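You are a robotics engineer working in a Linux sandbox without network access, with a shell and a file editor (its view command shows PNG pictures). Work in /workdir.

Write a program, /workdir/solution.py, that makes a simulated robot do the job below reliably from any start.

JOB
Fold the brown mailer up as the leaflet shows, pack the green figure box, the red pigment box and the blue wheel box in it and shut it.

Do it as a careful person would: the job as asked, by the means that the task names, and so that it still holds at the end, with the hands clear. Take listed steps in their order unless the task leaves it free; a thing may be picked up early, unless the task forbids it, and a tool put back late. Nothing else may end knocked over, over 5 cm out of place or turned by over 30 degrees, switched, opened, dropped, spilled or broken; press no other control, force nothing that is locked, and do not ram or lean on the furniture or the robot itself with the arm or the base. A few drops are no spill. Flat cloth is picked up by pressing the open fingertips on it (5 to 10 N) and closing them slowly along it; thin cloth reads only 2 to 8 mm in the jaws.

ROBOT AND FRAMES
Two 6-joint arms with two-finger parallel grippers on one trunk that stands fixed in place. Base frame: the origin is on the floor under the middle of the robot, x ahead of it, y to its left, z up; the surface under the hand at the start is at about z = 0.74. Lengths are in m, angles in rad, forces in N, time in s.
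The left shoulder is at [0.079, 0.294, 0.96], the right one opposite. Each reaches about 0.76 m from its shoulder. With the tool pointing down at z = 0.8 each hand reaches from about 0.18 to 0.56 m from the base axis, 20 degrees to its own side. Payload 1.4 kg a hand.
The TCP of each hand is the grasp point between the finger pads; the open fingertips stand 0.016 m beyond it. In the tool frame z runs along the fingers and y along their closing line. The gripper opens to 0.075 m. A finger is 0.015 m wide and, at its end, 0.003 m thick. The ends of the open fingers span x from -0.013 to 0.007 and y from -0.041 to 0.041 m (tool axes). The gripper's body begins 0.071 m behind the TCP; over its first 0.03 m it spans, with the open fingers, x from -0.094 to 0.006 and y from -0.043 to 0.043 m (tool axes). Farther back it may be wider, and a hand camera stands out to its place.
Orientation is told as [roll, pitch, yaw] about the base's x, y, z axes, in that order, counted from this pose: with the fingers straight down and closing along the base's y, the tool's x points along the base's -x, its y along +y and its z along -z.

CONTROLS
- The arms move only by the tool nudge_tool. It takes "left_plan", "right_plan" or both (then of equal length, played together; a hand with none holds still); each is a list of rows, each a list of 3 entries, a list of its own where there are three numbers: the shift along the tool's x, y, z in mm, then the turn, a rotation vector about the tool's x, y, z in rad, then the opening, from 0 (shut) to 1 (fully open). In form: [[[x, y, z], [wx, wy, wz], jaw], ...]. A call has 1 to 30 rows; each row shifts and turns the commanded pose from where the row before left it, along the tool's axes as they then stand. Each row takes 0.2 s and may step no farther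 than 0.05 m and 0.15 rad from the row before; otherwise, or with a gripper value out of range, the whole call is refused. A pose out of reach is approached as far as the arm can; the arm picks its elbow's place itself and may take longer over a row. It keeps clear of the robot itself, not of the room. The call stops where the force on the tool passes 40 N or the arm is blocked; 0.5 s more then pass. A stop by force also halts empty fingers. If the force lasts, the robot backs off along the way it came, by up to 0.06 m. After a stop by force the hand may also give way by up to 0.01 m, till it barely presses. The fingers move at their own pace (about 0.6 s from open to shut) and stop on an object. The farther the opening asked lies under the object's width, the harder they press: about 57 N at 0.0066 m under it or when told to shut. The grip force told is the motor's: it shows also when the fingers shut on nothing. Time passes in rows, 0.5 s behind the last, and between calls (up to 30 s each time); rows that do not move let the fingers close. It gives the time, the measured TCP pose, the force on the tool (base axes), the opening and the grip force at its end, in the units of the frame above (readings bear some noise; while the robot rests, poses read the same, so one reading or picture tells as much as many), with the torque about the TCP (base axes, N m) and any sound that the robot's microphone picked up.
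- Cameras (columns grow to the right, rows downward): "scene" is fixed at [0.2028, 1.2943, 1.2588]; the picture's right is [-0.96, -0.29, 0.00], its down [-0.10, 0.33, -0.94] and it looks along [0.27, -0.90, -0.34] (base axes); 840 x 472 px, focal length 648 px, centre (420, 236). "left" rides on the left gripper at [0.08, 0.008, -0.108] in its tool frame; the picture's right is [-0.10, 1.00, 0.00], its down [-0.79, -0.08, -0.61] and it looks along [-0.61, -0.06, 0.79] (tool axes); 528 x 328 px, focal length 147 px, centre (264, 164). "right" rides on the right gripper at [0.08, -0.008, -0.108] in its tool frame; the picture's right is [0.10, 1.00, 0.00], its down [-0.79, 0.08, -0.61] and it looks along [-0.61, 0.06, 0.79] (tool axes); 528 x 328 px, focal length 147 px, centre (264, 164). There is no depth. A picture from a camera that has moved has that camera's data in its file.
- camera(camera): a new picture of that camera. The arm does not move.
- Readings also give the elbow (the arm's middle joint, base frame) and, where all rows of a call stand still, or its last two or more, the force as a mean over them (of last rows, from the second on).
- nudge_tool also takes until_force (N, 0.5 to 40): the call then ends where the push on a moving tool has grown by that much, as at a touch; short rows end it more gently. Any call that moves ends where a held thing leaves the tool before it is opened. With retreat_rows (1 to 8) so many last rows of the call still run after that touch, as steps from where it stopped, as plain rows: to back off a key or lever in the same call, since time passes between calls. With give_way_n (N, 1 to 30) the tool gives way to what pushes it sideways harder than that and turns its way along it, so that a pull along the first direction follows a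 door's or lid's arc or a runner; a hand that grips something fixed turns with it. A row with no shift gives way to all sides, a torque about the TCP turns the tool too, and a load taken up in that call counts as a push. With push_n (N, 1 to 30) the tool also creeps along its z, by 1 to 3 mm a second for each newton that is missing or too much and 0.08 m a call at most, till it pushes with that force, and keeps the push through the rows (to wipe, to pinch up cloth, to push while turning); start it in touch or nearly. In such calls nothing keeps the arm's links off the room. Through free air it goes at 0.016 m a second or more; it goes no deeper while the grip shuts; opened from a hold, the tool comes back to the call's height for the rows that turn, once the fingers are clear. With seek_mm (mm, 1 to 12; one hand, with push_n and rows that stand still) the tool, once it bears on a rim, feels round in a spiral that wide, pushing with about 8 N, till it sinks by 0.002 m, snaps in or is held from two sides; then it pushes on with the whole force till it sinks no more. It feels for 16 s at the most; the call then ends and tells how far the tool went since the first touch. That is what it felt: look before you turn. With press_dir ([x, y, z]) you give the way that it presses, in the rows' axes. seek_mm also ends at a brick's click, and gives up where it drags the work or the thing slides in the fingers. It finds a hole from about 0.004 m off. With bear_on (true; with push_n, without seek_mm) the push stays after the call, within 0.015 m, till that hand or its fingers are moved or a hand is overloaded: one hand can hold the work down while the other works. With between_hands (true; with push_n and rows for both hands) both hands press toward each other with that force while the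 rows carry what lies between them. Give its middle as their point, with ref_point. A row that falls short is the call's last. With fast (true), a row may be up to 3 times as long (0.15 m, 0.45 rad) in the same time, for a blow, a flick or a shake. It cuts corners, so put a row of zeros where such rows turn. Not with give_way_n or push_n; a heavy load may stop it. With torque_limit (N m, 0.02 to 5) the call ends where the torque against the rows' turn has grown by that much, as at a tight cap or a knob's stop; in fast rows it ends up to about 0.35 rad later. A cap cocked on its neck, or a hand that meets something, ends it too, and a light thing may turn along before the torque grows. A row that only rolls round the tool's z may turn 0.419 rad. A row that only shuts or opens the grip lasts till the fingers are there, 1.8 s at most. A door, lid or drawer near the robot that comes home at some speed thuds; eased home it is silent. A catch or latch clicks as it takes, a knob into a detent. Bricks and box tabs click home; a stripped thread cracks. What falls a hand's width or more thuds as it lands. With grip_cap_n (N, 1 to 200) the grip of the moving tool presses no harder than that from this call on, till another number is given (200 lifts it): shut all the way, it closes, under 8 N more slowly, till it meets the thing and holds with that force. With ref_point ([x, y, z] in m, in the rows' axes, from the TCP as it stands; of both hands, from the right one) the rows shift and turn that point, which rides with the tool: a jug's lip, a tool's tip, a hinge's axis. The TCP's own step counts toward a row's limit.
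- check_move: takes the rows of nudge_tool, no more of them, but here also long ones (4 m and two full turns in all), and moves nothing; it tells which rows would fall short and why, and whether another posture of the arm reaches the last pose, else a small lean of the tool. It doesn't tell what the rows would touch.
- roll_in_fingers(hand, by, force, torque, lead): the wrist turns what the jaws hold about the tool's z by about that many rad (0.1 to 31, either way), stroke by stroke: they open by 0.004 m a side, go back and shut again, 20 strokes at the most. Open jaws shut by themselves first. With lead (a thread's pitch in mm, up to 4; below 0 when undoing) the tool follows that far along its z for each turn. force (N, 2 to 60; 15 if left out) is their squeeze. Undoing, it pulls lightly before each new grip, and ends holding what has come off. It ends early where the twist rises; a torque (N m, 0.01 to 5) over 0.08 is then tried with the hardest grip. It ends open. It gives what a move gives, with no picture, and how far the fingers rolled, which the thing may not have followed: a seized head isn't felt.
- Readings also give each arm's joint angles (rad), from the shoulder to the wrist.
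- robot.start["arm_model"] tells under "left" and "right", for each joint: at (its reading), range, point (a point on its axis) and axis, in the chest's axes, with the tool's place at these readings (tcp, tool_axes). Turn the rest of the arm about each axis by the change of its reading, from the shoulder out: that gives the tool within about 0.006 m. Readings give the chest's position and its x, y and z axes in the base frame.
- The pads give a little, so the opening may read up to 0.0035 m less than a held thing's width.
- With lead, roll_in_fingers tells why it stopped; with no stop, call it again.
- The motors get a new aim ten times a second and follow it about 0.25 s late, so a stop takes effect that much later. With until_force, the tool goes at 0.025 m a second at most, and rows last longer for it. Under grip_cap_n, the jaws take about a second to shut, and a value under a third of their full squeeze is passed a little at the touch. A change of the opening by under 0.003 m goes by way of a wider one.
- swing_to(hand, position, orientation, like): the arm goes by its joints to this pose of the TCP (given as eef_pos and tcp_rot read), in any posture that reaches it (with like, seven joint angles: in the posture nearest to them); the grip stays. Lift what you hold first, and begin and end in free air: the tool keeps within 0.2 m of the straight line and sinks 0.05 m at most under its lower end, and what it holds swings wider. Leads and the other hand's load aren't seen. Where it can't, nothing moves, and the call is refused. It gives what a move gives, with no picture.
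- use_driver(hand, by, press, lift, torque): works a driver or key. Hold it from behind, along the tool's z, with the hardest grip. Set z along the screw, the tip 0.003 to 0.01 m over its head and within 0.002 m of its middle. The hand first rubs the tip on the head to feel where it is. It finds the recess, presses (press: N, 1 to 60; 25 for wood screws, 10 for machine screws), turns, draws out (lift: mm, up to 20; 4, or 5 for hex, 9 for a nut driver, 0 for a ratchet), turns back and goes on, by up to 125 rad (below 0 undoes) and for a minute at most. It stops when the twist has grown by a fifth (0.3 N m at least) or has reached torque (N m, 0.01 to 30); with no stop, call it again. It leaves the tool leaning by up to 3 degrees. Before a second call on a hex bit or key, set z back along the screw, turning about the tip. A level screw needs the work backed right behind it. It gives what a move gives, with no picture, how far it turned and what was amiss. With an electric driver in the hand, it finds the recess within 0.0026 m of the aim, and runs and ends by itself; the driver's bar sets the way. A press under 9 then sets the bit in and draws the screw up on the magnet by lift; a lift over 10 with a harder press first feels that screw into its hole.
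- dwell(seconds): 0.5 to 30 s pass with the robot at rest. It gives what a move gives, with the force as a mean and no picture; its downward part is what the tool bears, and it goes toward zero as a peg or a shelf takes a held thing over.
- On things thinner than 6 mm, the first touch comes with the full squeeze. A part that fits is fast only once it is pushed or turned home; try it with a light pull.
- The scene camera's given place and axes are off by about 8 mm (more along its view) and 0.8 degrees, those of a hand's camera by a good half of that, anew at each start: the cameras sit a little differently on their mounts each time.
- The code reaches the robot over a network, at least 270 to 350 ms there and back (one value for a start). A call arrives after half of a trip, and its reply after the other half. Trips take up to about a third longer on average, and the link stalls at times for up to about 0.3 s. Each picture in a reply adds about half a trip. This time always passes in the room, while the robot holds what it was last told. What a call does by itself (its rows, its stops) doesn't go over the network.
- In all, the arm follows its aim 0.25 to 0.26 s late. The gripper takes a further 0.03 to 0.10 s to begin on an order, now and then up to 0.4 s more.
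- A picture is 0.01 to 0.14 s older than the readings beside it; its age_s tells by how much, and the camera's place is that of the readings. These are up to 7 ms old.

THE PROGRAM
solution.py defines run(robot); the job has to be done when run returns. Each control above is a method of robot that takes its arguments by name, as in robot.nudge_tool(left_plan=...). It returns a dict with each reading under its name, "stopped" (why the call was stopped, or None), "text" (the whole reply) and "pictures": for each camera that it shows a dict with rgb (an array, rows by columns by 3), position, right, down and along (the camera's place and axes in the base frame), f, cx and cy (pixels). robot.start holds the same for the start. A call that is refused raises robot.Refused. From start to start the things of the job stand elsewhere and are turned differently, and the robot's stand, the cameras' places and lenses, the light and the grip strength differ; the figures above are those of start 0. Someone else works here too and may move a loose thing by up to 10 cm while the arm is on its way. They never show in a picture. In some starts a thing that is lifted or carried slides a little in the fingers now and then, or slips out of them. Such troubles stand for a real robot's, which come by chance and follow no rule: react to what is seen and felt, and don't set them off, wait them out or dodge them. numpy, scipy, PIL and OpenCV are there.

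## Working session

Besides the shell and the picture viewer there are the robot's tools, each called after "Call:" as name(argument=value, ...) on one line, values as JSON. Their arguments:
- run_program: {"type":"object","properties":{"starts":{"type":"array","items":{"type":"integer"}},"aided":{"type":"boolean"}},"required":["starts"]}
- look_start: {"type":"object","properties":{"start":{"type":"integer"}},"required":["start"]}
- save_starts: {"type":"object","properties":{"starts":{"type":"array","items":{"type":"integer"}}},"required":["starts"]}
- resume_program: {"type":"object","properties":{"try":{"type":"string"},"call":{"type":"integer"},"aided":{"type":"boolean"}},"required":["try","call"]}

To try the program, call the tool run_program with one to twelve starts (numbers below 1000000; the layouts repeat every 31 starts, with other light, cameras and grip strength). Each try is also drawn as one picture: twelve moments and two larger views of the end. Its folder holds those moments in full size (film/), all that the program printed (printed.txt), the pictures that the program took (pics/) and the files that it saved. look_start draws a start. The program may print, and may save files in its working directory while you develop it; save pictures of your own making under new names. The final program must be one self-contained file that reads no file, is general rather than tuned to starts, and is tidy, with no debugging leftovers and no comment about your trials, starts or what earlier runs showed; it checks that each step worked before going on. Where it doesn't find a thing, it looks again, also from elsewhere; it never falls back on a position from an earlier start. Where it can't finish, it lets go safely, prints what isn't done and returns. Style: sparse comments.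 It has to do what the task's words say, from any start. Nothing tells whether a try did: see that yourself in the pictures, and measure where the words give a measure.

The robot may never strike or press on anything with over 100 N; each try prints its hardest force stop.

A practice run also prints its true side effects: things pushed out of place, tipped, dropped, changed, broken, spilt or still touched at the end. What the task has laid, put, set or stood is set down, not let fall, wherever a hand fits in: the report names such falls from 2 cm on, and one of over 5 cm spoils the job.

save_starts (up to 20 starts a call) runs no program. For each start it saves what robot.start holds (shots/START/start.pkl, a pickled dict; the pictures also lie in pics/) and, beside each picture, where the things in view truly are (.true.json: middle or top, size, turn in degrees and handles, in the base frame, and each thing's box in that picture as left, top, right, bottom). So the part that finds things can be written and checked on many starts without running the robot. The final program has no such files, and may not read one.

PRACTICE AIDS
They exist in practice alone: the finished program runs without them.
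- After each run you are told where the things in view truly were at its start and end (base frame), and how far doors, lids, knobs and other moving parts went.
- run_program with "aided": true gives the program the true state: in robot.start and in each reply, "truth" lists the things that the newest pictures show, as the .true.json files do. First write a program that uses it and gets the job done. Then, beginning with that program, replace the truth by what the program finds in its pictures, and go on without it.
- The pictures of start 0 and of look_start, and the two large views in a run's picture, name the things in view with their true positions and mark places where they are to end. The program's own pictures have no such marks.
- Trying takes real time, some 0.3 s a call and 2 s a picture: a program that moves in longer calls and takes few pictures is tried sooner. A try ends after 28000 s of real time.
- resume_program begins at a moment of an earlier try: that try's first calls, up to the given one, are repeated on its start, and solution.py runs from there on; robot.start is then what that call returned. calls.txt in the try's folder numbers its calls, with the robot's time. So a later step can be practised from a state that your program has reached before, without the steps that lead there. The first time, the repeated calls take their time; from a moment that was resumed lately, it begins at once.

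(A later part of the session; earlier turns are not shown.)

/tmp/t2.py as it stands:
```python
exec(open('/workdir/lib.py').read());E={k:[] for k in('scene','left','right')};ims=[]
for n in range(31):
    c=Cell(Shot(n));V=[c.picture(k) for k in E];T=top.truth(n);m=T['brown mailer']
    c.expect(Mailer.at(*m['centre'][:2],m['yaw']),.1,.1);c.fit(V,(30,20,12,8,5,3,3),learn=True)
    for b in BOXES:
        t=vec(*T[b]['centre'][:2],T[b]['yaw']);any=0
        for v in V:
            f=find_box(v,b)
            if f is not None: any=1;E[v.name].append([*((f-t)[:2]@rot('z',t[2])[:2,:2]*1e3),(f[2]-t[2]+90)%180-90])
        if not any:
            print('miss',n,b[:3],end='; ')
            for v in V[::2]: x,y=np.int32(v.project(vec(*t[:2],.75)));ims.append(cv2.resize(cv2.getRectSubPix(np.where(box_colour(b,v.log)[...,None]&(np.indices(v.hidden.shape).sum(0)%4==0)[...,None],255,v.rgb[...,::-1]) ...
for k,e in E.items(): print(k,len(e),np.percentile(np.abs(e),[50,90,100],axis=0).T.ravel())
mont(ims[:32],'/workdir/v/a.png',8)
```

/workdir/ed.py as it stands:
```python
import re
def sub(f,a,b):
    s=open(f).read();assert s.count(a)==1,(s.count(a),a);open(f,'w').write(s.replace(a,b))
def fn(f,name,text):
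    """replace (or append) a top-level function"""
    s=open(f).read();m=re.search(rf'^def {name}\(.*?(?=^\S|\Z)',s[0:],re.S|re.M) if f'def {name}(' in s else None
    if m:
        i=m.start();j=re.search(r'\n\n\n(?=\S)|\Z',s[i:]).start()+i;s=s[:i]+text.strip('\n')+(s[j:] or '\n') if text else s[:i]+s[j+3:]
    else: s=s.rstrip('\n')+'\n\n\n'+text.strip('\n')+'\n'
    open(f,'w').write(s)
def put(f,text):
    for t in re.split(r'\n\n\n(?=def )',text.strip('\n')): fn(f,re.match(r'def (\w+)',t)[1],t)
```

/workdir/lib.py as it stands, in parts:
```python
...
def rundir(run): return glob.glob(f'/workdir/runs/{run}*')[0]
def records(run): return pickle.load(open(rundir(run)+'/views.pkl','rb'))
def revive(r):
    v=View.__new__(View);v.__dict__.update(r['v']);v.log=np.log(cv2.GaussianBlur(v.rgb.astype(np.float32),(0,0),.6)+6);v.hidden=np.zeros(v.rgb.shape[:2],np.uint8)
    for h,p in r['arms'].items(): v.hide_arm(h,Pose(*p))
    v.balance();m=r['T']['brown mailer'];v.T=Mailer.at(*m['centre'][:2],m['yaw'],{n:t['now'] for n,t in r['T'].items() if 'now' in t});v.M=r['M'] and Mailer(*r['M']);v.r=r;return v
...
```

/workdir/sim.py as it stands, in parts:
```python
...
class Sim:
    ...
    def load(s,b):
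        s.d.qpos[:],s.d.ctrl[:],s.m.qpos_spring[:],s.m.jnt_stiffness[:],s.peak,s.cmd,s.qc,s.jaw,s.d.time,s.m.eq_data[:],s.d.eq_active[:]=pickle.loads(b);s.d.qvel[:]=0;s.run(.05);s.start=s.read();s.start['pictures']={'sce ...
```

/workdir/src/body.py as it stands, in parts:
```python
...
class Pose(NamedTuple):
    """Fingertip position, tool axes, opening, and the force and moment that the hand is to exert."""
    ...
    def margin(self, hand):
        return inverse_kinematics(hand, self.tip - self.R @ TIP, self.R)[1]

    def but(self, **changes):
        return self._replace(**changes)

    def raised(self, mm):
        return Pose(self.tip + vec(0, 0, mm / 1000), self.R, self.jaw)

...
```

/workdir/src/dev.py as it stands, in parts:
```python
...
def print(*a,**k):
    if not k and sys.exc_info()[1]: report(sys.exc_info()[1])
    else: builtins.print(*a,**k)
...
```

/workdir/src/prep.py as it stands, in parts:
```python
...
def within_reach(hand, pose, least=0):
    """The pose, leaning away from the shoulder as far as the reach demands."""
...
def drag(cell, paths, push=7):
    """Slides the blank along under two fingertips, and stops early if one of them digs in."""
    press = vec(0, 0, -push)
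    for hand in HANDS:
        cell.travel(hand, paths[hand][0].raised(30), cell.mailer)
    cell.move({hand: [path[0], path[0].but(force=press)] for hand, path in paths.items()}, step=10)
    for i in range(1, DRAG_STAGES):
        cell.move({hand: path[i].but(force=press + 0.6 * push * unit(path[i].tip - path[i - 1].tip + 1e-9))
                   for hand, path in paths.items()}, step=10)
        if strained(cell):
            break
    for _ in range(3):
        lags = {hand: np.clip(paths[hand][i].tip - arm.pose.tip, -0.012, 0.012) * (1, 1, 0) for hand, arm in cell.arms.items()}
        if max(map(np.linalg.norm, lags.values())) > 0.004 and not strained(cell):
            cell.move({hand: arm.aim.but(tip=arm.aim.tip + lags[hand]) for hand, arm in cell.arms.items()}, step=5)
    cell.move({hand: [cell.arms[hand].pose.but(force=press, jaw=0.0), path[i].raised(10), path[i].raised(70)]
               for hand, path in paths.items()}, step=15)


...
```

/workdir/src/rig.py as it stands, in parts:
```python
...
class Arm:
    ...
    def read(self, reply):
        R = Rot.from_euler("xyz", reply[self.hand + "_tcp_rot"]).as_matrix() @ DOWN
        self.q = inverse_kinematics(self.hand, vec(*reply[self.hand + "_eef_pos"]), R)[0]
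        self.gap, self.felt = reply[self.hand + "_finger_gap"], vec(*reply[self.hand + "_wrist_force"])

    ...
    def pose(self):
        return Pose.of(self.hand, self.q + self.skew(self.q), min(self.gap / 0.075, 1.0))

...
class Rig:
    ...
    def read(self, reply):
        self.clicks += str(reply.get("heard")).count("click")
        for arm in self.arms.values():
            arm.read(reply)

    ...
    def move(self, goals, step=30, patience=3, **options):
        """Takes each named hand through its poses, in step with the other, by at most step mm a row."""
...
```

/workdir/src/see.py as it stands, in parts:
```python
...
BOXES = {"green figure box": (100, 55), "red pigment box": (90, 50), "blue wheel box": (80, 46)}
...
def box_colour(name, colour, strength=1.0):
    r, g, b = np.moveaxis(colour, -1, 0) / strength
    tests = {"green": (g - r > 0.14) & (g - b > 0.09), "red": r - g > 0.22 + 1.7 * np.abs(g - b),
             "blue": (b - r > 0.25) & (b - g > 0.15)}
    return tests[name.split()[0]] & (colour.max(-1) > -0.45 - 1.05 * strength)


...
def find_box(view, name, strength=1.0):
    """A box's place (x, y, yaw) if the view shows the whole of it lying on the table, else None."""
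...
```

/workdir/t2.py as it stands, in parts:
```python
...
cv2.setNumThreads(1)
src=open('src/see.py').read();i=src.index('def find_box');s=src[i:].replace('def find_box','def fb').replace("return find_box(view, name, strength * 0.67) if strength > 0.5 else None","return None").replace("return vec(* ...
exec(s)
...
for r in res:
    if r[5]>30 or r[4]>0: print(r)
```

```bash
cd /workdir && cp t2.pkl t2_old.pkl && sed -i 's/if r\[5\]>30 or r\[4\]>0: print/if r[5]>30: print/; s/Pool(4)/Pool(2)/' t2.py && python t2.py 2>&1 | cut -c1-1200 && python -c "
import pickle
a=pickle.load(open('t2_old.pkl','rb'));b=pickle.load(open('t2.pkl','rb'))
for x,y in zip(a,b):
    if x[4]!=y[4] or abs(x[5]-y[5])>2: print(x[:9],y[4:7])
"; grep -B4 -A2 TROUBLE runs/137_start156/log.txt | cut -c1-190
```

```text
39 [(('right', 'blu', -1, False), 175), (('right', 'blu', 0, False), 326), (('right', 'blu', 1, False), 15), (('right', 'blu', 1, True), 2), (('right', 'blu', 2, False), 1), (('right', 'blu', 2, True), 1), (('right', 'gre', -1, False), 318), (('right', 'gre', 0, False), 159), (('right', 'gre', 1, False), 37), (('right', 'gre', 2, False), 6), (('right', 'red', -1, False), 311), (('right', 'red', 0, False), 200), (('right', 'red', 0, True), 2), (('right', 'red', 1, False), 5), (('right', 'red', 2, False), 2), (('scene', 'blu', -1, False), 49), (('scene', 'blu', 0, False), 135), (('scene', 'blu', 1, False), 4), (('scene', 'gre', -1, False), 74), (('scene', 'gre', 0, False), 65), (('scene', 'gre', 1, False), 47), (('scene', 'gre', 2, False), 1), (('scene', 'gre', 2, True), 1), (('scene', 'red', -1, False), 56), (('scene', 'red', 0, False), 122), (('scene', 'red', 0, True), 1), (('scene', 'red', 1, False), 5), (('scene', 'red', 2, False), 4)]
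('119_start116', 378, 'right', 'red', 0, 31, 15, -0.03, np.float64(0.7), [0.48, -0.32])
('119_start116', 393, 'right', 'blu', 1, 32, 10, -0.49, np.float64(0.78), [0.56, -0.31])
('119_start116', 395, 'right', 'blu', 1, 31, 16, -0.07, np.float64(0.78), [0.57, -0.32])
('119_start119', 359, 'scene', 'red', 0, 49, 14, -0.07, np.float64(0.67), [0.43, -0.06])
('127_start134', 418, 'right', 'blu', 2, 34, 16, -0.01, np.float64(0.47), [0.57, -0.3])
('127_start138', 416, 'scene', 'gre', 2, 36, 17, -0.56, np.float64(0.41), [0.34, -0.33])
('127_start141', 420, 'right', 'red', 0, 33, 11, -0.24, np.float64(0.27), [0.43, -0.01])
('119_start116', 395, 'right', 'blu', 1, 27, 6, -0.1, np.float64(0.84)) (1, 31, 16)
('119_start121', 39, 'right', 'red', 2, 300, 14, -0.94, np.float64(0.15)) (-1, 0, 0)
('127_start134', 384, 'scene', 'red', 2, 18, 14, -0.27, np.float64(0.61)) (-1, 0, 0)
('127_start134', 402, 'scene', 'red', 2, 16, 14, -0.28, np.float64(0.61)) (-1, 0, 0)
('127_start137', 598, 'right', 'gre', 1, 7, 16, -0.6, np.float64(0.68)) (1, 10, 16)
('127_start137', 634, 'right', 'gre', 1, 8, 12, -0.65, np.float64(0.69)) (2, 10, 13)
('127_start138', 36, 'right', 'red', 2, 7, 6, 0.1, np.float64(0.53)) (-1, 0, 0)
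('127_start138', 416, 'scene', 'gre', -1, 0, 0, 0, 0) (2, 36, 17)
('127_start139', 390, 'right', 'blu', 2, 18, 6, -0.3, np.float64(0.81)) (2, 22, 12)
('137_start152', 376, 'right', 'blu', 1, 12, 16, -0.0, np.float64(0.71)) (-1, 0, 0)
('137_start154', 37, 'right', 'red', 2, 25, 17, -0.08, np.float64(0.67)) (-1, 0, 0)
('137_start155', 369, 'right', 'red', 2, 327, 13, -0.65, np.float64(0.1)) (-1, 0, 0)
('137_start156', 35, 'scene', 'blu', 1, 2, 6, -0.09, np.float64(0.71)) (1, 6, 7)
('137_start156', 43, 'scene', 'blu', 1, 2, 5, -0.1, np.float64(0.7)) (1, 6, 7)
('137_start156', 51, 'scene', 'blu', 1, 1, 5, -0.11, np.float64(0.7)) (1, 6, 7)
('137_start157', 55, 'scene', 'blu', 2, 450, 14, -1.08, np.float64(0.24)) (-1, 0, 0)
('137_start157', 73, 'scene', 'blu', 2, 445, 13, -1.09, np.float64(0.27)) (-1, 0, 0)
('137_start162', 380, 'right', 'gre', 1, 4, 16, -0.5, np.float64(0.67)) (-1, 0, 0)
drag L-14,218,4 e-7,2,0 F-4,2,7 R75,-132,6 e-2,7,2 F-1,5,7 M:426,256,-64,0
drag L3,213,4 e-3,1,-0 F-5,-1,7 R76,-141,6 e-1,5,2 F-0,5,7 M:424,249,-66,0
drag L6,211,4 e-2,1,0 F-3,-1,6 R77,-144,6 e-2,7,2 F-0,5,6 
drag L6,211,4 e-2,1,0 F-3,-1,6 R77,-144,6 e-2,7,2 F-0,5,6 
TROUBLE 87 a pose is out of the left arm's reach drag
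## t 424,248,-66
release L-0,196,59 e-2,-0,-3 F1,1,-0 M:424,247,-66,0
```

```bash
cd /workdir && cat > e1.py <<'E'
from ed import *
sub('src/see.py',"(colour.max(-1) > -0.45 - 1.05 * strength)","(colour.max(-1) > -1.5 * np.sqrt(strength))")
sub('src/prep.py',"""    cell.move({hand: [cell.arms[hand].pose.but(force=press, jaw=0.0), path[i].raised(10), path[i].raised(70)]""",
"""    cell.move({hand: [cell.arms[hand].pose.but(force=press, jaw=0.0), *(within_reach(hand, path[i].raised(mm)) for mm in (10, 70))]""")
E
python e1.py; cat > t1.py <<'E'
exec(open('lib.py').read())
for run,ns in (('137_start157',(55,73)),('137_start155',(369,)),('119_start121',(39,))):
  for r in records(run):
    if r['n'] in ns:
        v=revive(r);print(run,r['n'],[None if (p:=find_box(v,n)) is None else round(np.linalg.norm(p[:2]-r['T'][n]['centre'][:2])*1000) for n in BOXES])
C=pickle.load(open(rundir('137_start156')+'/calls.pkl','rb'))
for n,r,aims in C:
    if 85<=n<=87:
        p=Pose(*aims['left']);print(n,p.tip,[round(p.raised(mm).margin('left'),2) for mm in (0,10,40,70)],[round(within_reach('left',p.raised(mm)).margin('left'),2) for mm in (10,70)])
E
python t1.py
```

```text
137_start157 55 [14, None, None]
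137_start157 73 [None, None, None]
137_start155 369 [9, None, 6]
119_start121 39 [14, None, None]
85 [0.6 0.4 0.7] [np.float64(0.15), np.float64(0.14), np.float64(0.08), np.float64(-0.01)] [np.float64(0.14), np.float64(0.13)]
86 [0.6 0.4 0.7] [np.float64(0.14), np.float64(0.13), np.float64(0.07), np.float64(-0.02)] [np.float64(0.13), np.float64(0.26)]
87 [0.6 0.4 0.7] [np.float64(0.14), np.float64(0.13), np.float64(0.07), np.float64(-0.02)] [np.float64(0.13), np.float64(0.26)]
```

```bash
cd /workdir && ./final && python -c "import ast;ast.parse(open('solution.py').read())" && awk 'length>140' solution.py | wc -l && cp -r src bak/src_138 && ./x 'chain(c,0,99,tries=4)'
```

```text
0
```

Call:
run_program(starts=[157,159,164,165,166,167,168,169,170,171], aided=true)

```text
start 157: the program ran to its end; ended at 1310 s after 522 calls; force stops 0; side effects: none; picture: runs/138_start157/film.png
truly, at the start (base frame, m): brown mailer middle [0.431, 0.234, 0.741], turned -121.0 degrees; green figure box middle [0.629, -0.152, 0.748], turned -55.0 degrees; brown mailer inside top [0.434, 0.231, 0.743], turned -121.0 degrees; red pigment box middle [0.442, -0.215, 0.748], turned -139.0 degrees; blue wheel box middle [0.426, -0.121, 0.748], turned 175.0 degrees; brown mailer right outer wall middle [0.359, 0.113, 0.741], turned to 0.0 degrees (shut 90.0, open 0.0); brown mailer right front ear middle [0.282, 0.173, 0.741], turned to -0.0 degrees (shut 90.0, open 0.0); brown mailer right wall top middle [0.339, 0.079, 0.741], turned to 0.0 degrees (shut 90.0, open 0.0); brown mailer front wall middle [0.347, 0.283, 0.741], turned to 0.0 degrees (shut 90.0, open 0.0); brown mailer right inner wall middle [0.319, 0.045, 0.741], turned to 0.0 degrees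 (shut 90.0, open 0.0); brown mailer right back ear middle [0.448, 0.074, 0.741], turned to 0.0 degrees (shut 90.0, open 0.0); brown mailer back wall middle [0.515, 0.183, 0.741], turned to -0.0 degrees (shut 90.0, open 0.0); brown mailer left front ear middle [0.413, 0.393, 0.741], turned to -0.0 degrees (shut 90.0, open 0.0); brown mailer left outer wall middle [0.502, 0.354, 0.741], turned to 0.0 degrees (shut 90.0, open 0.0); brown mailer right lid wing middle [0.537, 0.031, 0.741], turned to 0.0 degrees (shut 90.0, open 0.0); brown mailer lid middle [0.598, 0.134, 0.741], turned to -0.0 degrees (shut 90.0, open 0.0)
truly, at the end (base frame, m): brown mailer right wall top middle [0.44, -0.088, 0.815], turned to 89.0 degrees (shut 90.0, open 0.0); brown mailer right outer wall middle [0.44, -0.091, 0.778], turned to 89.6 degrees (shut 90.0, open 0.0); brown mailer right inner wall middle [0.44, -0.084, 0.779], turned to 90.4 degrees (shut 90.0, open 0.0); brown mailer left wall top middle [0.438, 0.113, 0.815], turned to 87.1 degrees (shut 90.0, open 0.0); brown mailer left outer wall middle [0.438, 0.116, 0.778], turned to 89.6 degrees (shut 90.0, open 0.0); brown mailer lid middle [0.439, 0.013, 0.812], turned to 91.1 degrees (shut 90.0, open 0.0); brown mailer left lid wing middle [0.439, 0.105, 0.785], turned to 89.2 degrees (shut 90.0, open 0.0); brown mailer left inner wall middle [0.438, 0.109, 0.779], turned to 92.3 degrees (shut 90.0, open 0.0); brown mailer front wall middle [0.377, 0.012, 0.778], turned to 89.3 degrees (shut 90.0, open 0.0)
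truly, parts that move: brown mailer right outer wall turns from 90 (shut) to 0 (open) degrees: 0 at the start, 0 to 90 on the way, 89.6 at the end; brown mailer right front ear turns from 90 (shut) to 0 (open) degrees: -0 at the start, -0 to 165.9 on the way, 89.5 at the end; brown mailer right wall top turns from 90 (shut) to 0 (open) degrees: 0 at the start, 0 to 98.1 on the way, 89 at the end; brown mailer front wall turns from 90 (shut) to 0 (open) degrees: 0 at the start, 0 to 93.2 on the way, 89.3 at the end; brown mailer right inner wall turns from 90 (shut) to 0 (open) degrees: 0 at the start, -0.1 to 109.4 on the way, 90.4 at the end; brown mailer right back ear turns from 90 (shut) to 0 (open) degrees: 0 at the start, -31.5 to 89.6 on the way, 89.6 at the end; brown mailer back wall turns from 90 (shut) to 0 (open) degrees: -0 at the start, -0.1 to 149.1 on the way, 91 at the end; brown mailer left front ear turns from 90 (shut) to 0 (open) degrees: -0 at the start, -0 to 167.3 on the way, 89.5 at the end

start 159: the program ran to its end; ended at 1277 s after 503 calls; force stops 0; side effects: none; picture: runs/138_start159/film.png
truly, at the start (base frame, m): brown mailer middle [0.413, 0.21, 0.741], turned -80.0 degrees; green figure box middle [0.447, -0.295, 0.748], turned 6.0 degrees; brown mailer inside top [0.417, 0.211, 0.743], turned -80.0 degrees; red pigment box middle [0.368, -0.121, 0.748], turned 42.0 degrees; blue wheel box middle [0.549, -0.106, 0.748], turned 60.0 degrees; brown mailer front wall middle [0.317, 0.194, 0.741], turned to 0.0 degrees (shut 90.0, open 0.0); brown mailer right front ear middle [0.339, 0.069, 0.741], turned to -0.0 degrees (shut 90.0, open 0.0); brown mailer left front ear middle [0.297, 0.32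, 0.741], turned to -0.0 degrees (shut 90.0, open 0.0); brown mailer right outer wall middle [0.436, 0.072, 0.741], turned to 0.0 degrees (shut 90.0, open 0.0); brown mailer right inner wall middle [0.45, -0.006, 0.741], turned to 0.0 degrees (shut 90.0, open 0.0); brown mailer right wall top middle [0.443, 0.033, 0.741], turned to 0.0 degrees (shut 90.0, open 0.0); brown mailer left outer wall middle [0.39, 0.349, 0.741], turned to 0.0 degrees (shut 90.0, open 0.0); brown mailer back wall middle [0.51, 0.227, 0.741], turned to -0.0 degrees (shut 90.0, open 0.0); brown mailer right back ear middle [0.53, 0.101, 0.741], turned to 0.0 degrees (shut 90.0, open 0.0); brown mailer left wall top middle [0.383, 0.388, 0.741], turned to 0.0 degrees (shut 90.0, open 0.0); brown mailer left back ear middle [0.487, 0.352, 0.741], turned to 0.0 degrees (shut 90.0, open 0.0)
truly, at the end (base frame, m): brown mailer right wall top middle [0.43, -0.091, 0.815], turned to 88.8 degrees (shut 90.0, open 0.0); brown mailer right outer wall middle [0.43, -0.095, 0.778], turned to 89.6 degrees (shut 90.0, open 0.0); brown mailer right inner wall middle [0.43, -0.087, 0.779], turned to 90.7 degrees (shut 90.0, open 0.0); brown mailer left wall top middle [0.43, 0.109, 0.815], turned to 87.6 degrees (shut 90.0, open 0.0); brown mailer left outer wall middle [0.43, 0.113, 0.778], turned to 89.6 degrees (shut 90.0, open 0.0); brown mailer lid middle [0.431, 0.009, 0.812], turned to 91.3 degrees (shut 90.0, open 0.0); brown mailer left lid wing middle [0.432, 0.101, 0.785], turned to 89.2 degrees (shut 90.0, open 0.0); brown mailer left inner wall middle [0.43, 0.105, 0.779], turned to 91.8 degrees (shut 90.0, open 0.0); brown mailer front wall middle [0.368, 0.009, 0.778], turned to 89.6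 degrees (shut 90.0, open 0.0)
truly, parts that move: brown mailer front wall turns from 90 (shut) to 0 (open) degrees: 0 at the start, -0.4 to 93.7 on the way, 89.6 at the end; brown mailer right front ear turns from 90 (shut) to 0 (open) degrees: -0 at the start, -0 to 168.1 on the way, 89.6 at the end; brown mailer left front ear turns from 90 (shut) to 0 (open) degrees: -0 at the start, -0 to 168.3 on the way, 89.6 at the end; brown mailer right outer wall turns from 90 (shut) to 0 (open) degrees: 0 at the start, 0 to 90.3 on the way, 89.6 at the end; brown mailer right inner wall turns from 90 (shut) to 0 (open) degrees: 0 at the start, 0 to 105.6 on the way, 90.7 at the end; brown mailer right wall top turns from 90 (shut) to 0 (open) degrees: 0 at the start, 0 to 98.7 on the way, 88.8 at the end; brown mailer left outer wall turns from 90 (shut) to 0 (open) degrees: 0 at the start, -0.4 to 90.3 on the way, 89.6 at the end; brown mailer back wall turns from 90 (shut) to 0 (open) degrees: -0 at the start, -0.1 to 149.7 on the way, 90.8 at the end

start 164: the program ran to its end; ended at 1216 s after 494 calls; force stops 0; side effects: none; picture: runs/138_start164/film.png
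truly, at the start (base frame, m): brown mailer middle [0.398, 0.217, 0.741], turned -99.0 degrees; green figure box middle [0.381, -0.13, 0.748], turned 137.0 degrees; brown mailer inside top [0.402, 0.216, 0.743], turned -99.0 degrees; red pigment box middle [0.581, -0.095, 0.748], turned 164.0 degrees; blue wheel box middle [0.513, -0.239, 0.748], turned 57.0 degrees; brown mailer right inner wall middle [0.363, 0.001, 0.741], turned to 0.0 degrees (shut 90.0, open 0.0); brown mailer front wall middle [0.301, 0.232, 0.741], turned to 0.0 degrees (shut 90.0, open 0.0); brown mailer right front ear middle [0.282, 0.106, 0.741], turned to -0.0 degrees (shut 90.0, open 0.0); brown mailer right wall top middle [0.369, 0.039, 0.741], turned to 0.0 degrees (shut 90.0, open 0.0); brown mailer right outer wall middle [0.376, 0.079, 0.741], turned to 0.0 degrees (shut 90.0, open 0.0); brown mailer left front ear middle [0.322, 0.358, 0.741], turned to -0.0 degrees (shut 90.0, open 0.0); brown mailer back wall middle [0.495, 0.202, 0.741], turned to -0.0 degrees (shut 90.0, open 0.0); brown mailer right back ear middle [0.473, 0.076, 0.741], turned to 0.0 degrees (shut 90.0, open 0.0); brown mailer left outer wall middle [0.42, 0.355, 0.741], turned to 0.0 degrees (shut 90.0, open 0.0); brown mailer left wall top middle [0.426, 0.395, 0.741], turned to 0.0 degrees (shut 90.0, open 0.0); brown mailer left back ear middle [0.513, 0.328, 0.741], turned to 0.0 degrees (shut 90.0, open 0.0)
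truly, at the end (base frame, m): brown mailer right wall top middle [0.436, -0.094, 0.815], turned to 89.2 degrees (shut 90.0, open 0.0); brown mailer right outer wall middle [0.436, -0.097, 0.778], turned to 89.6 degrees (shut 90.0, open 0.0); brown mailer right inner wall middle [0.436, -0.09, 0.779], turned to 90.3 degrees (shut 90.0, open 0.0); brown mailer left wall top middle [0.432, 0.107, 0.815], turned to 87.3 degrees (shut 90.0, open 0.0); brown mailer lid middle [0.434, 0.007, 0.812], turned to 91.1 degrees (shut 90.0, open 0.0); brown mailer left outer wall middle [0.432, 0.11, 0.778], turned to 89.6 degrees (shut 90.0, open 0.0); brown mailer left lid wing middle [0.433, 0.099, 0.785], turned to 89.2 degrees (shut 90.0, open 0.0); brown mailer left inner wall middle [0.432, 0.103, 0.779], turned to 92.1 degrees (shut 90.0, open 0.0); brown mailer front wall middle [0.372, 0.005, 0.778], turned to 89.3 degrees (shut 90.0, open 0.0)
truly, parts that move: brown mailer right inner wall turns from 90 (shut) to 0 (open) degrees: 0 at the start, 0 to 109 on the way, 90.3 at the end; brown mailer front wall turns from 90 (shut) to 0 (open) degrees: 0 at the start, 0 to 93.5 on the way, 89.3 at the end; brown mailer right front ear turns from 90 (shut) to 0 (open) degrees: -0 at the start, -0 to 166.6 on the way, 89.6 at the end; brown mailer right wall top turns from 90 (shut) to 0 (open) degrees: 0 at the start, 0 to 97.7 on the way, 89.2 at the end; brown mailer right outer wall turns from 90 (shut) to 0 (open) degrees: 0 at the start, 0 to 89.9 on the way, 89.6 at the end; brown mailer left front ear turns from 90 (shut) to 0 (open) degrees: -0 at the start, -0 to 167.9 on the way, 89.6 at the end; brown mailer back wall turns from 90 (shut) to 0 (open) degrees: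 -0 at the start, -0.1 to 148.9 on the way, 91 at the end; brown mailer right back ear turns from 90 (shut) to 0 (open) degrees: 0 at the start, -30.7 to 89.6 on the way, 89.6 at the end

start 165: the program ran to its end; ended at 1270 s after 520 calls; force stops 0; side effects: none; picture: runs/138_start165/film.png
truly, at the start (base frame, m): brown mailer middle [0.473, 0.234, 0.741], turned -80.0 degrees; green figure box middle [0.379, -0.177, 0.748], turned -177.0 degrees; brown mailer inside top [0.477, 0.235, 0.743], turned -80.0 degrees; red pigment box middle [0.505, -0.17, 0.748], turned -105.0 degrees; blue wheel box middle [0.611, -0.107, 0.748], turned 31.0 degrees; brown mailer front wall middle [0.377, 0.217, 0.741], turned to 0.0 degrees (shut 90.0, open 0.0); brown mailer right front ear middle [0.4, 0.092, 0.741], turned to -0.0 degrees (shut 90.0, open 0.0); brown mailer left front ear middle [0.356, 0.343, 0.741], turned to -0.0 degrees (shut 90.0, open 0.0); brown mailer right outer wall middle [0.497, 0.096, 0.741], turned to 0.0 degrees (shut 90.0, open 0.0); brown mailer left outer wall middle [0.449, 0.372, 0.741], turned to 0.0 degrees (shut 90.0, open 0.0); brown mailer right wall top middle [0.504, 0.057, 0.741], turned to 0.0 degrees (shut 90.0, open 0.0); brown mailer back wall middle [0.57, 0.251, 0.741], turned to -0.0 degrees (shut 90.0, open 0.0); brown mailer left wall top middle [0.442, 0.411, 0.741], turned to 0.0 degrees (shut 90.0, open 0.0); brown mailer right back ear middle [0.59, 0.125, 0.741], turned to 0.0 degrees (shut 90.0, open 0.0); brown mailer right inner wall middle [0.511, 0.018, 0.741], turned to 0.0 degrees (shut 90.0, open 0.0); brown mailer left back ear middle [0.546, 0.376, 0.741], turned to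 0.0 degrees (shut 90.0, open 0.0)
truly, at the end (base frame, m): brown mailer right wall top middle [0.415, -0.107, 0.815], turned to 89.4 degrees (shut 90.0, open 0.0); brown mailer right outer wall middle [0.415, -0.11, 0.778], turned to 89.6 degrees (shut 90.0, open 0.0); brown mailer right lid wing middle [0.417, -0.099, 0.785], turned to 89.2 degrees (shut 90.0, open 0.0); brown mailer right inner wall middle [0.415, -0.103, 0.779], turned to 90.1 degrees (shut 90.0, open 0.0); brown mailer left wall top middle [0.423, 0.093, 0.815], turned to 86.2 degrees (shut 90.0, open 0.0); brown mailer lid middle [0.419, -0.007, 0.812], turned to 91.1 degrees (shut 90.0, open 0.0); brown mailer left outer wall middle [0.423, 0.096, 0.778], turned to 89.6 degrees (shut 90.0, open 0.0); brown mailer left lid wing middle [0.424, 0.085, 0.785], turned to 89.2 degrees (shut 90.0, open 0.0); brown mailer left inner wall middle [0.423, 0.089, 0.779], turned to 93.2 degrees (shut 90.0, open 0.0); brown mailer front wall middle [0.357, -0.005, 0.778], turned to 89.3 degrees (shut 90.0, open 0.0)
truly, parts that move: brown mailer front wall turns from 90 (shut) to 0 (open) degrees: 0 at the start, -1.4 to 93.7 on the way, 89.3 at the end; brown mailer right front ear turns from 90 (shut) to 0 (open) degrees: -0 at the start, -0 to 168.3 on the way, 89.6 at the end; brown mailer left front ear turns from 90 (shut) to 0 (open) degrees: -0 at the start, -0 to 167.5 on the way, 89.6 at the end; brown mailer right outer wall turns from 90 (shut) to 0 (open) degrees: 0 at the start, 0 to 90.3 on the way, 89.6 at the end; brown mailer left outer wall turns from 90 (shut) to 0 (open) degrees: 0 at the start, -0.2 to 90.3 on the way, 89.6 at the end; brown mailer right wall top turns from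 90 (shut) to 0 (open) degrees: 0 at the start, -0.3 to 98.5 on the way, 89.4 at the end; brown mailer back wall turns from 90 (shut) to 0 (open) degrees: -0 at the start, -0.1 to 147.6 on the way, 91 at the end; brown mailer left wall top turns from 90 (shut) to 0 (open) degrees: 0 at the start, -0.2 to 91.1 on the way, 86.2 at the end

start 166: the program ran to its end; ended at 1132 s after 466 calls; force stops 0; side effects: none; picture: runs/138_start166/film.png
truly, at the start (base frame, m): brown mailer middle [0.333, 0.123, 0.742], turned -113.0 degrees; green figure box middle [0.302, -0.257, 0.748], turned 114.0 degrees; brown mailer inside top [0.337, 0.121, 0.743], turned -113.0 degrees; red pigment box middle [0.489, -0.37, 0.748], turned -165.0 degrees; blue wheel box middle [0.457, -0.149, 0.748], turned 115.0 degrees; brown mailer right outer wall middle [0.278, -0.005, 0.742], turned to 0.0 degrees (shut 90.0, open 0.0); brown mailer right front ear middle [0.194, 0.044, 0.742], turned to -0.0 degrees (shut 90.0, open 0.0); brown mailer right wall top middle [0.262, -0.042, 0.742], turned to -0.0 degrees (shut 90.0, open 0.0); brown mailer front wall middle [0.244, 0.162, 0.742], turned to -0.0 degrees (shut 90.0, open 0.0); brown mailer right back ear middle [0.371, -0.033, 0.742], turned to -0.0 degrees (shut 90.0, open 0.0); brown mailer right inner wall middle [0.246, -0.078, 0.742], turned to -0.0 degrees (shut 90.0, open 0.0); brown mailer back wall middle [0.423, 0.084, 0.742], turned to -0.0 degrees (shut 90.0, open 0.0); brown mailer left front ear middle [0.296, 0.279, 0.742], turned to -0.0 degrees (shut 90.0, open 0.0); brown mailer left outer wall middle [0.389, 0.251, 0.742], turned to -0.0 degrees (shut 90.0, open 0.0); brown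 mailer right lid wing middle [0.464, -0.064, 0.742], turned to -0.0 degrees (shut 90.0, open 0.0); brown mailer lid middle [0.512, 0.045, 0.742], turned to -0.0 degrees (shut 90.0, open 0.0)
truly, at the end (base frame, m): brown mailer right wall top middle [0.424, -0.106, 0.815], turned to 86.0 degrees (shut 90.0, open 0.0); brown mailer right outer wall middle [0.424, -0.109, 0.778], turned to 89.6 degrees (shut 90.0, open 0.0); brown mailer right inner wall middle [0.424, -0.102, 0.779], turned to 93.4 degrees (shut 90.0, open 0.0); brown mailer left wall top middle [0.433, 0.094, 0.815], turned to 83.6 degrees (shut 90.0, open 0.0); brown mailer lid middle [0.429, -0.006, 0.812], turned to 91.8 degrees (shut 90.0, open 0.0); brown mailer left outer wall middle [0.433, 0.098, 0.778], turned to 89.7 degrees (shut 90.0, open 0.0); brown mailer left lid wing middle [0.434, 0.086, 0.785], turned to 89.2 degrees (shut 90.0, open 0.0); brown mailer left inner wall middle [0.432, 0.09, 0.779], turned to 95.8 degrees (shut 90.0, open 0.0); brown mailer front wall middle [0.367, -0.003, 0.778], turned to 90.0 degrees (shut 90.0, open 0.0)
truly, parts that move: brown mailer right outer wall turns from 90 (shut) to 0 (open) degrees: 0 at the start, 0 to 90 on the way, 89.6 at the end; brown mailer right front ear turns from 90 (shut) to 0 (open) degrees: -0 at the start, -0 to 169.1 on the way, 89.6 at the end; brown mailer right wall top turns from 90 (shut) to 0 (open) degrees: -0 at the start, -0 to 88.4 on the way, 86 at the end; brown mailer front wall turns from 90 (shut) to 0 (open) degrees: -0 at the start, -0 to 93.3 on the way, 90 at the end; brown mailer right back ear turns from 90 (shut) to 0 (open) degrees: -0 at the start, -29.4 to 89.6 on the way, 89.6 at the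 end; brown mailer right inner wall turns from 90 (shut) to 0 (open) degrees: -0 at the start, -0 to 111.7 on the way, 93.4 at the end; brown mailer back wall turns from 90 (shut) to 0 (open) degrees: -0 at the start, -0 to 148.7 on the way, 90.4 at the end; brown mailer left front ear turns from 90 (shut) to 0 (open) degrees: -0 at the start, -0 to 166.7 on the way, 89.6 at the end

start 167: the program ran to its end; ended at 1800 s after 825 calls; force stops 0; side effects: none; picture: runs/138_start167/film.png
truly, at the start (base frame, m): brown mailer middle [0.484, 0.221, 0.741], turned 61.0 degrees; green figure box middle [0.332, -0.22, 0.748], turned 78.0 degrees; brown mailer inside top [0.481, 0.223, 0.743], turned 61.0 degrees; red pigment box middle [0.32, -0.04, 0.748], turned 157.0 degrees; blue wheel box middle [0.544, -0.147, 0.748], turned 93.0 degrees; brown mailer left back ear middle [0.338, 0.156, 0.741], turned to 0.0 degrees (shut 90.0, open 0.0); brown mailer left lid wing middle [0.256, 0.211, 0.741], turned to 0.0 degrees (shut 90.0, open 0.0); brown mailer back wall middle [0.398, 0.269, 0.741], turned to -0.0 degrees (shut 90.0, open 0.0); brown mailer left outer wall middle [0.416, 0.099, 0.741], turned to 0.0 degrees (shut 90.0, open 0.0); brown mailer left inner wall middle [0.378, 0.03, 0.741], turned to 0.0 degrees (shut 90.0, open 0.0); brown mailer left wall top middle [0.397, 0.064, 0.741], turned to 0.0 degrees (shut 90.0, open 0.0); brown mailer lid middle [0.314, 0.315, 0.741], turned to -0.0 degrees (shut 90.0, open 0.0); brown mailer left front ear middle [0.507, 0.063, 0.741], turned to -0.0 degrees (shut 90.0, open 0.0); brown mailer tuck flap middle [0.233, 0.36, 0.741], turned to -0.0 degrees (shut 90.0, open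 0.0); brown mailer front wall middle [0.57, 0.174, 0.741], turned to 0.0 degrees (shut 90.0, open 0.0); brown mailer right back ear middle [0.462, 0.38, 0.741], turned to 0.0 degrees (shut 90.0, open 0.0)
truly, at the end (base frame, m): brown mailer right wall top middle [0.422, -0.09, 0.815], turned to 89.0 degrees (shut 90.0, open 0.0); brown mailer right outer wall middle [0.422, -0.093, 0.778], turned to 89.6 degrees (shut 90.0, open 0.0); brown mailer right lid wing middle [0.423, -0.082, 0.785], turned to 89.2 degrees (shut 90.0, open 0.0); brown mailer right inner wall middle [0.422, -0.086, 0.779], turned to 90.4 degrees (shut 90.0, open 0.0); brown mailer left wall top middle [0.413, 0.11, 0.815], turned to 87.4 degrees (shut 90.0, open 0.0); brown mailer lid middle [0.418, 0.01, 0.812], turned to 91.1 degrees (shut 90.0, open 0.0); brown mailer left outer wall middle [0.413, 0.113, 0.778], turned to 89.6 degrees (shut 90.0, open 0.0); brown mailer left lid wing middle [0.414, 0.102, 0.785], turned to 89.2 degrees (shut 90.0, open 0.0); brown mailer left inner wall middle [0.413, 0.106, 0.779], turned to 92.1 degrees (shut 90.0, open 0.0); brown mailer front wall middle [0.356, 0.007, 0.778], turned to 89.3 degrees (shut 90.0, open 0.0); brown mailer tuck flap middle [0.359, 0.007, 0.777], turned to 88.5 degrees (shut 90.0, open 0.0)
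truly, parts that move: brown mailer left back ear turns from 90 (shut) to 0 (open) degrees: 0 at the start, -10.5 to 119.7 on the way, 89.5 at the end; brown mailer left lid wing turns from 90 (shut) to 0 (open) degrees: 0 at the start, 0 to 89.2 on the way, 89.2 at the end; brown mailer back wall turns from 90 (shut) to 0 (open) degrees: -0 at the start, -0.1 to 147.7 on the way, 91 at the end; brown mailer left outer wall turns from 90 (shut) to 0 (open) degrees: 0 at the start, -0.1 to 90.3 on the way, 89.6 at the end; brown mailer left inner wall turns from 90 (shut) to 0 (open) degrees: 0 at the start, 0 to 110.7 on the way, 92.1 at the end; brown mailer left wall top turns from 90 (shut) to 0 (open) degrees: 0 at the start, -0.2 to 90.4 on the way, 87.4 at the end; brown mailer lid turns from 90 (shut) to 0 (open) degrees: -0 at the start, -58.7 to 94.8 on the way, 91.1 at the end; brown mailer left front ear turns from 90 (shut) to 0 (open) degrees: -0 at the start, -0 to 168.5 on the way, 89.6 at the end

start 168: the program ran to its end; ended at 1208 s after 491 calls; force stops 0; side effects: none; picture: runs/138_start168/film.png
truly, at the start (base frame, m): brown mailer middle [0.357, 0.067, 0.741], turned -85.0 degrees; green figure box middle [0.551, -0.179, 0.748], turned 102.0 degrees; brown mailer inside top [0.361, 0.068, 0.743], turned -85.0 degrees; red pigment box middle [0.419, -0.333, 0.748], turned -78.0 degrees; blue wheel box middle [0.527, -0.309, 0.748], turned 80.0 degrees; brown mailer front wall middle [0.259, 0.059, 0.741], turned to 0.0 degrees (shut 90.0, open 0.0); brown mailer right front ear middle [0.27, -0.068, 0.741], turned to -0.0 degrees (shut 90.0, open 0.0); brown mailer right outer wall middle [0.368, -0.072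, 0.741], turned to 0.0 degrees (shut 90.0, open 0.0); brown mailer left front ear middle [0.25, 0.187, 0.741], turned to -0.0 degrees (shut 90.0, open 0.0); brown mailer right inner wall middle [0.374, -0.151, 0.741], turned to 0.0 degrees (shut 90.0, open 0.0); brown mailer right wall top middle [0.371, -0.112, 0.741], turned to 0.0 degrees (shut 90.0, open 0.0); brown mailer back wall middle [0.454, 0.075, 0.741], turned to -0.0 degrees (shut 90.0, open 0.0); brown mailer left outer wall middle [0.345, 0.207, 0.741], turned to 0.0 degrees (shut 90.0, open 0.0); brown mailer right back ear middle [0.463, -0.052, 0.741], turned to 0.0 degrees (shut 90.0, open 0.0); brown mailer left wall top middle [0.342, 0.247, 0.741], turned to 0.0 degrees (shut 90.0, open 0.0); brown mailer left back ear middle [0.443, 0.202, 0.741], turned to 0.0 degrees (shut 90.0, open 0.0)
truly, at the end (base frame, m): brown mailer right wall top middle [0.424, -0.095, 0.815], turned to 83.5 degrees (shut 90.0, open 0.0); brown mailer right outer wall middle [0.424, -0.098, 0.778], turned to 89.7 degrees (shut 90.0, open 0.0); brown mailer right inner wall middle [0.424, -0.091, 0.779], turned to 95.9 degrees (shut 90.0, open 0.0); brown mailer left wall top middle [0.423, 0.105, 0.815], turned to 84.4 degrees (shut 90.0, open 0.0); brown mailer lid middle [0.424, 0.005, 0.812], turned to 91.5 degrees (shut 90.0, open 0.0); brown mailer left outer wall middle [0.423, 0.109, 0.778], turned to 89.7 degrees (shut 90.0, open 0.0); brown mailer left lid wing middle [0.425, 0.097, 0.785], turned to 89.2 degrees (shut 90.0, open 0.0); brown mailer left inner wall middle [0.423, 0.101, 0.779], turned to 95.0 degrees (shut 90.0, open 0.0); brown mailer front wall middle [0.362, 0.005, 0.778], turned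 to 89.8 degrees (shut 90.0, open 0.0)
truly, parts that move: brown mailer front wall turns from 90 (shut) to 0 (open) degrees: 0 at the start, 0 to 92.7 on the way, 89.8 at the end; brown mailer right front ear turns from 90 (shut) to 0 (open) degrees: -0 at the start, -0 to 167.2 on the way, 89.6 at the end; brown mailer right outer wall turns from 90 (shut) to 0 (open) degrees: 0 at the start, 0 to 90.1 on the way, 89.7 at the end; brown mailer left front ear turns from 90 (shut) to 0 (open) degrees: -0 at the start, -0 to 165.9 on the way, 89.6 at the end; brown mailer right inner wall turns from 90 (shut) to 0 (open) degrees: 0 at the start, 0 to 110.4 on the way, 95.9 at the end; brown mailer right wall top turns from 90 (shut) to 0 (open) degrees: 0 at the start, 0 to 85.4 on the way, 83.5 at the end; brown mailer back wall turns from 90 (shut) to 0 (open) degrees: -0 at the start, -0.1 to 147.4 on the way, 90.6 at the end; brown mailer left outer wall turns from 90 (shut) to 0 (open) degrees: 0 at the start, -0.2 to 90.1 on the way, 89.7 at the end

start 169: the program ran to its end; ended at 1271 s after 509 calls; force stops 0; side effects: none; picture: runs/138_start169/film.png
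truly, at the start (base frame, m): brown mailer middle [0.452, 0.169, 0.741], turned -83.0 degrees; green figure box middle [0.5, -0.208, 0.748], turned -161.0 degrees; brown mailer inside top [0.456, 0.17, 0.743], turned -83.0 degrees; red pigment box middle [0.516, -0.123, 0.748], turned 5.0 degrees; blue wheel box middle [0.729, -0.246, 0.748], turned 45.0 degrees; brown mailer right inner wall middle [0.48, -0.048, 0.741], turned to 0.0 degrees (shut 90.0, open 0.0); brown mailer front wall middle [0.355, 0.157, 0.741], turned to 0.0 degrees (shut 90.0, open 0.0); brown mailer right wall top middle [0.475, -0.009, 0.741], turned to 0.0 degrees (shut 90.0, open 0.0); brown mailer right front ear middle [0.372, 0.03, 0.741], turned to -0.0 degrees (shut 90.0, open 0.0); brown mailer right outer wall middle [0.47, 0.03, 0.741], turned to 0.0 degrees (shut 90.0, open 0.0); brown mailer left front ear middle [0.34, 0.284, 0.741], turned to -0.0 degrees (shut 90.0, open 0.0); brown mailer right back ear middle [0.564, 0.055, 0.741], turned to 0.0 degrees (shut 90.0, open 0.0); brown mailer left outer wall middle [0.435, 0.308, 0.741], turned to 0.0 degrees (shut 90.0, open 0.0); brown mailer left wall top middle [0.43, 0.348, 0.741], turned to 0.0 degrees (shut 90.0, open 0.0); brown mailer back wall middle [0.55, 0.181, 0.741], turned to -0.0 degrees (shut 90.0, open 0.0); brown mailer left inner wall middle [0.425, 0.387, 0.741], turned to 0.0 degrees (shut 90.0, open 0.0)
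truly, at the end (base frame, m): brown mailer right wall top middle [0.425, -0.096, 0.815], turned to 89.2 degrees (shut 90.0, open 0.0); brown mailer right outer wall middle [0.425, -0.099, 0.778], turned to 89.6 degrees (shut 90.0, open 0.0); brown mailer right inner wall middle [0.425, -0.092, 0.779], turned to 90.3 degrees (shut 90.0, open 0.0); brown mailer left wall top middle [0.428, 0.104, 0.815], turned to 87.3 degrees (shut 90.0, open 0.0); brown mailer lid middle [0.428, 0.004, 0.812], turned to 91.7 degrees (shut 90.0, open 0.0); brown mailer left outer wall middle [0.428, 0.108, 0.778], turned to 89.6 degrees (shut 90.0, open 0.0); brown mailer left lid wing middle [0.43, 0.096, 0.785], turned to 89.2 degrees (shut 90.0, open 0.0); brown mailer left inner wall middle [0.428, 0.1, 0.779], turned to 92.1 degrees (shut 90.0, open 0.0); brown mailer front wall middle [0.365, 0.005, 0.778], turned to 89.9 degrees (shut 90.0, open 0.0)
truly, parts that move: brown mailer right inner wall turns from 90 (shut) to 0 (open) degrees: 0 at the start, 0 to 109.9 on the way, 90.3 at the end; brown mailer front wall turns from 90 (shut) to 0 (open) degrees: 0 at the start, 0 to 93.9 on the way, 89.9 at the end; brown mailer right wall top turns from 90 (shut) to 0 (open) degrees: 0 at the start, 0 to 98.7 on the way, 89.2 at the end; brown mailer right front ear turns from 90 (shut) to 0 (open) degrees: -0 at the start, -0 to 169.5 on the way, 89.6 at the end; brown mailer right outer wall turns from 90 (shut) to 0 (open) degrees: 0 at the start, 0 to 90.3 on the way, 89.6 at the end; brown mailer left front ear turns from 90 (shut) to 0 (open) degrees: -0 at the start, -0 to 169.8 on the way, 89.6 at the end; brown mailer right back ear turns from 90 (shut) to 0 (open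) degrees: 0 at the start, -27.4 to 89.9 on the way, 89.6 at the end; brown mailer left outer wall turns from 90 (shut) to 0 (open) degrees: 0 at the start, -0.2 to 90.3 on the way, 89.6 at the end

start 170: the program ran to its end; ended at 2073 s after 903 calls; force stops 1, the hardest at 40 N; side effects: none; picture: runs/138_start170/film.png
truly, at the start (base frame, m): brown mailer middle [0.331, 0.085, 0.741], turned -91.0 degrees; green figure box middle [0.295, -0.243, 0.748], turned 88.0 degrees; brown mailer inside top [0.335, 0.085, 0.743], turned -91.0 degrees; red pigment box middle [0.463, -0.302, 0.748], turned 167.0 degrees; blue wheel box middle [0.529, -0.156, 0.748], turned 33.0 degrees; brown mailer front wall middle [0.233, 0.088, 0.741], turned to 0.0 degrees (shut 90.0, open 0.0); brown mailer back wall middle [0.429, 0.083, 0.741], turned to -0.0 degrees (shut 90.0, open 0.0); brown mailer left outer wall middle [0.334, 0.225, 0.741], turned to 0.0 degrees (shut 90.0, open 0.0); brown mailer left front ear middle [0.237, 0.215, 0.741], turned to -0.0 degrees (shut 90.0, open 0.0); brown mailer left back ear middle [0.431, 0.211, 0.741], turned to 0.0 degrees (shut 90.0, open 0.0); brown mailer right outer wall middle [0.328, -0.055, 0.741], turned to 0.0 degrees (shut 90.0, open 0.0); brown mailer right inner wall middle [0.326, -0.134, 0.741], turned to 0.0 degrees (shut 90.0, open 0.0); brown mailer left wall top middle [0.335, 0.265, 0.741], turned to 0.0 degrees (shut 90.0, open 0.0); brown mailer right front ear middle [0.231, -0.04, 0.741], turned to -0.0 degrees (shut 90.0, open 0.0); brown mailer right wall top middle [0.327, -0.094, 0.741], turned to 0.0 degrees (shut 90.0, open 0.0); brown mailer right back ear middle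 [0.425, -0.045, 0.741], turned to 0.0 degrees (shut 90.0, open 0.0)
truly, at the end (base frame, m): brown mailer middle [0.456, 0.061, 0.742], turned -98.0 degrees; green figure box middle [0.313, -0.332, 0.748], turned -2.0 degrees; brown mailer inside top [0.46, 0.06, 0.743], turned -98.0 degrees; red pigment box middle [0.434, -0.333, 0.748], turned 179.0 degrees; blue wheel box middle [0.564, -0.334, 0.748], turned -7.0 degrees; brown mailer left front ear middle [0.392, 0.198, 0.771], turned to 0.5 degrees (shut 90.0, open 0.0); brown mailer right inner wall middle [0.433, -0.106, 0.799], turned to 0.5 degrees (shut 90.0, open 0.0); brown mailer right wall top middle [0.432, -0.112, 0.761], turned to 86.0 degrees (shut 90.0, open 0.0); brown mailer left inner wall middle [0.486, 0.278, 0.742], turned to 0.2 degrees (shut 90.0, open 0.0); brown mailer left wall top middle [0.48, 0.239, 0.742], turned to 0.3 degrees (shut 90.0, open 0.0); brown mailer right front ear middle [0.384, -0.03, 0.786], turned to 90.1 degrees (shut 90.0, open 0.0); brown mailer left outer wall middle [0.475, 0.199, 0.741], turned to -0.0 degrees (shut 90.0, open 0.0); brown mailer left back ear middle [0.522, 0.161, 0.784], turned to 71.2 degrees (shut 90.0, open 0.0); brown mailer right outer wall middle [0.437, -0.077, 0.749], turned to 12.4 degrees (shut 90.0, open 0.0); brown mailer right lid wing middle [0.576, -0.076, 0.847], turned to 9.4 degrees (shut 90.0, open 0.0); brown mailer right back ear middle [0.492, -0.046, 0.785], turned to 88.5 degrees (shut 90.0, open 0.0)
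truly, parts that move: brown mailer front wall turns from 90 (shut) to 0 (open) degrees: 0 at the start, 0 to 94.2 on the way, 55.3 at the end; brown mailer back wall turns from 90 (shut) to 0 (open) degrees: -0 at the start, -0.1 to 147.9 on the way, 65.2 at the end; brown mailer left outer wall turns from 90 (shut) to 0 (open) degrees: 0 at the start, 0 to 2.3 on the way, -0 at the end; brown mailer left front ear turns from 90 (shut) to 0 (open) degrees: -0 at the start, -0 to 0.7 on the way, 0.5 at the end; brown mailer left back ear turns from 90 (shut) to 0 (open) degrees: 0 at the start, -11.3 to 120.6 on the way, 71.2 at the end; brown mailer right outer wall turns from 90 (shut) to 0 (open) degrees: 0 at the start, -0.1 to 90.8 on the way, 12.4 at the end; brown mailer right inner wall turns from 90 (shut) to 0 (open) degrees: 0 at the start, -9.1 to 26.6 on the way, 0.5 at the end; brown mailer left wall top turns from 90 (shut) to 0 (open) degrees: 0 at the start, 0 to 7.7 on the way, 0.3 at the end

start 171: the program ran to its end; ended at 1374 s after 558 calls; force stops 0; side effects: none; picture: runs/138_start171/film.png
truly, at the start (base frame, m): brown mailer middle [0.337, 0.207, 0.741], turned -77.0 degrees; green figure box middle [0.249, -0.066, 0.748], turned -89.0 degrees; brown mailer inside top [0.341, 0.208, 0.743], turned -77.0 degrees; red pigment box middle [0.495, -0.26, 0.748], turned 114.0 degrees; blue wheel box middle [0.586, -0.009, 0.748], turned 103.0 degrees; brown mailer right inner wall middle [0.387, -0.006, 0.741], turned to 0.0 degrees (shut 90.0, open 0.0); brown mailer right wall top middle [0.378, 0.032, 0.741], turned to 0.0 degrees (shut 90.0, open 0.0); brown mailer right front ear middle [0.272,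 0.061, 0.741], turned to -0.0 degrees (shut 90.0, open 0.0); brown mailer front wall middle [0.242, 0.185, 0.741], turned to 0.0 degrees (shut 90.0, open 0.0); brown mailer right outer wall middle [0.369, 0.071, 0.741], turned to 0.0 degrees (shut 90.0, open 0.0); brown mailer left front ear middle [0.214, 0.31, 0.741], turned to -0.0 degrees (shut 90.0, open 0.0); brown mailer left outer wall middle [0.306, 0.343, 0.741], turned to 0.0 degrees (shut 90.0, open 0.0); brown mailer back wall middle [0.433, 0.229, 0.741], turned to -0.0 degrees (shut 90.0, open 0.0); brown mailer right back ear middle [0.46, 0.104, 0.741], turned to 0.0 degrees (shut 90.0, open 0.0); brown mailer left wall top middle [0.297, 0.382, 0.741], turned to 0.0 degrees (shut 90.0, open 0.0); brown mailer left back ear middle [0.403, 0.353, 0.741], turned to 0.0 degrees (shut 90.0, open 0.0)
truly, at the end (base frame, m): brown mailer right wall top middle [0.412, -0.099, 0.815], turned to 87.2 degrees (shut 90.0, open 0.0); brown mailer right outer wall middle [0.412, -0.102, 0.778], turned to 89.6 degrees (shut 90.0, open 0.0); brown mailer right inner wall middle [0.412, -0.095, 0.779], turned to 92.2 degrees (shut 90.0, open 0.0); brown mailer left wall top middle [0.414, 0.101, 0.815], turned to 85.9 degrees (shut 90.0, open 0.0); brown mailer lid middle [0.413, 0.001, 0.812], turned to 91.1 degrees (shut 90.0, open 0.0); brown mailer left outer wall middle [0.414, 0.105, 0.778], turned to 89.6 degrees (shut 90.0, open 0.0); brown mailer left lid wing middle [0.415, 0.094, 0.785], turned to 89.2 degrees (shut 90.0, open 0.0); brown mailer left inner wall middle [0.414, 0.098, 0.779], turned to 93.6 degrees (shut 90.0, open 0.0); brown mailer front wall middle [0.351, 0.002, 0.778], turned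 to 89.3 degrees (shut 90.0, open 0.0)
truly, parts that move: brown mailer right inner wall turns from 90 (shut) to 0 (open) degrees: 0 at the start, -0.1 to 111.3 on the way, 92.2 at the end; brown mailer right wall top turns from 90 (shut) to 0 (open) degrees: 0 at the start, -0.1 to 89.4 on the way, 87.2 at the end; brown mailer right front ear turns from 90 (shut) to 0 (open) degrees: -0 at the start, -0 to 166.3 on the way, 89.6 at the end; brown mailer front wall turns from 90 (shut) to 0 (open) degrees: 0 at the start, 0 to 93.4 on the way, 89.3 at the end; brown mailer right outer wall turns from 90 (shut) to 0 (open) degrees: 0 at the start, -0.1 to 90.3 on the way, 89.6 at the end; brown mailer left front ear turns from 90 (shut) to 0 (open) degrees: -0 at the start, -0 to 166.5 on the way, 89.6 at the end; brown mailer left outer wall turns from 90 (shut) to 0 (open) degrees: 0 at the start, -0.2 to 90.3 on the way, 89.6 at the end; brown mailer back wall turns from 90 (shut) to 0 (open) degrees: -0 at the start, -0.1 to 148.4 on the way, 91 at the end
```

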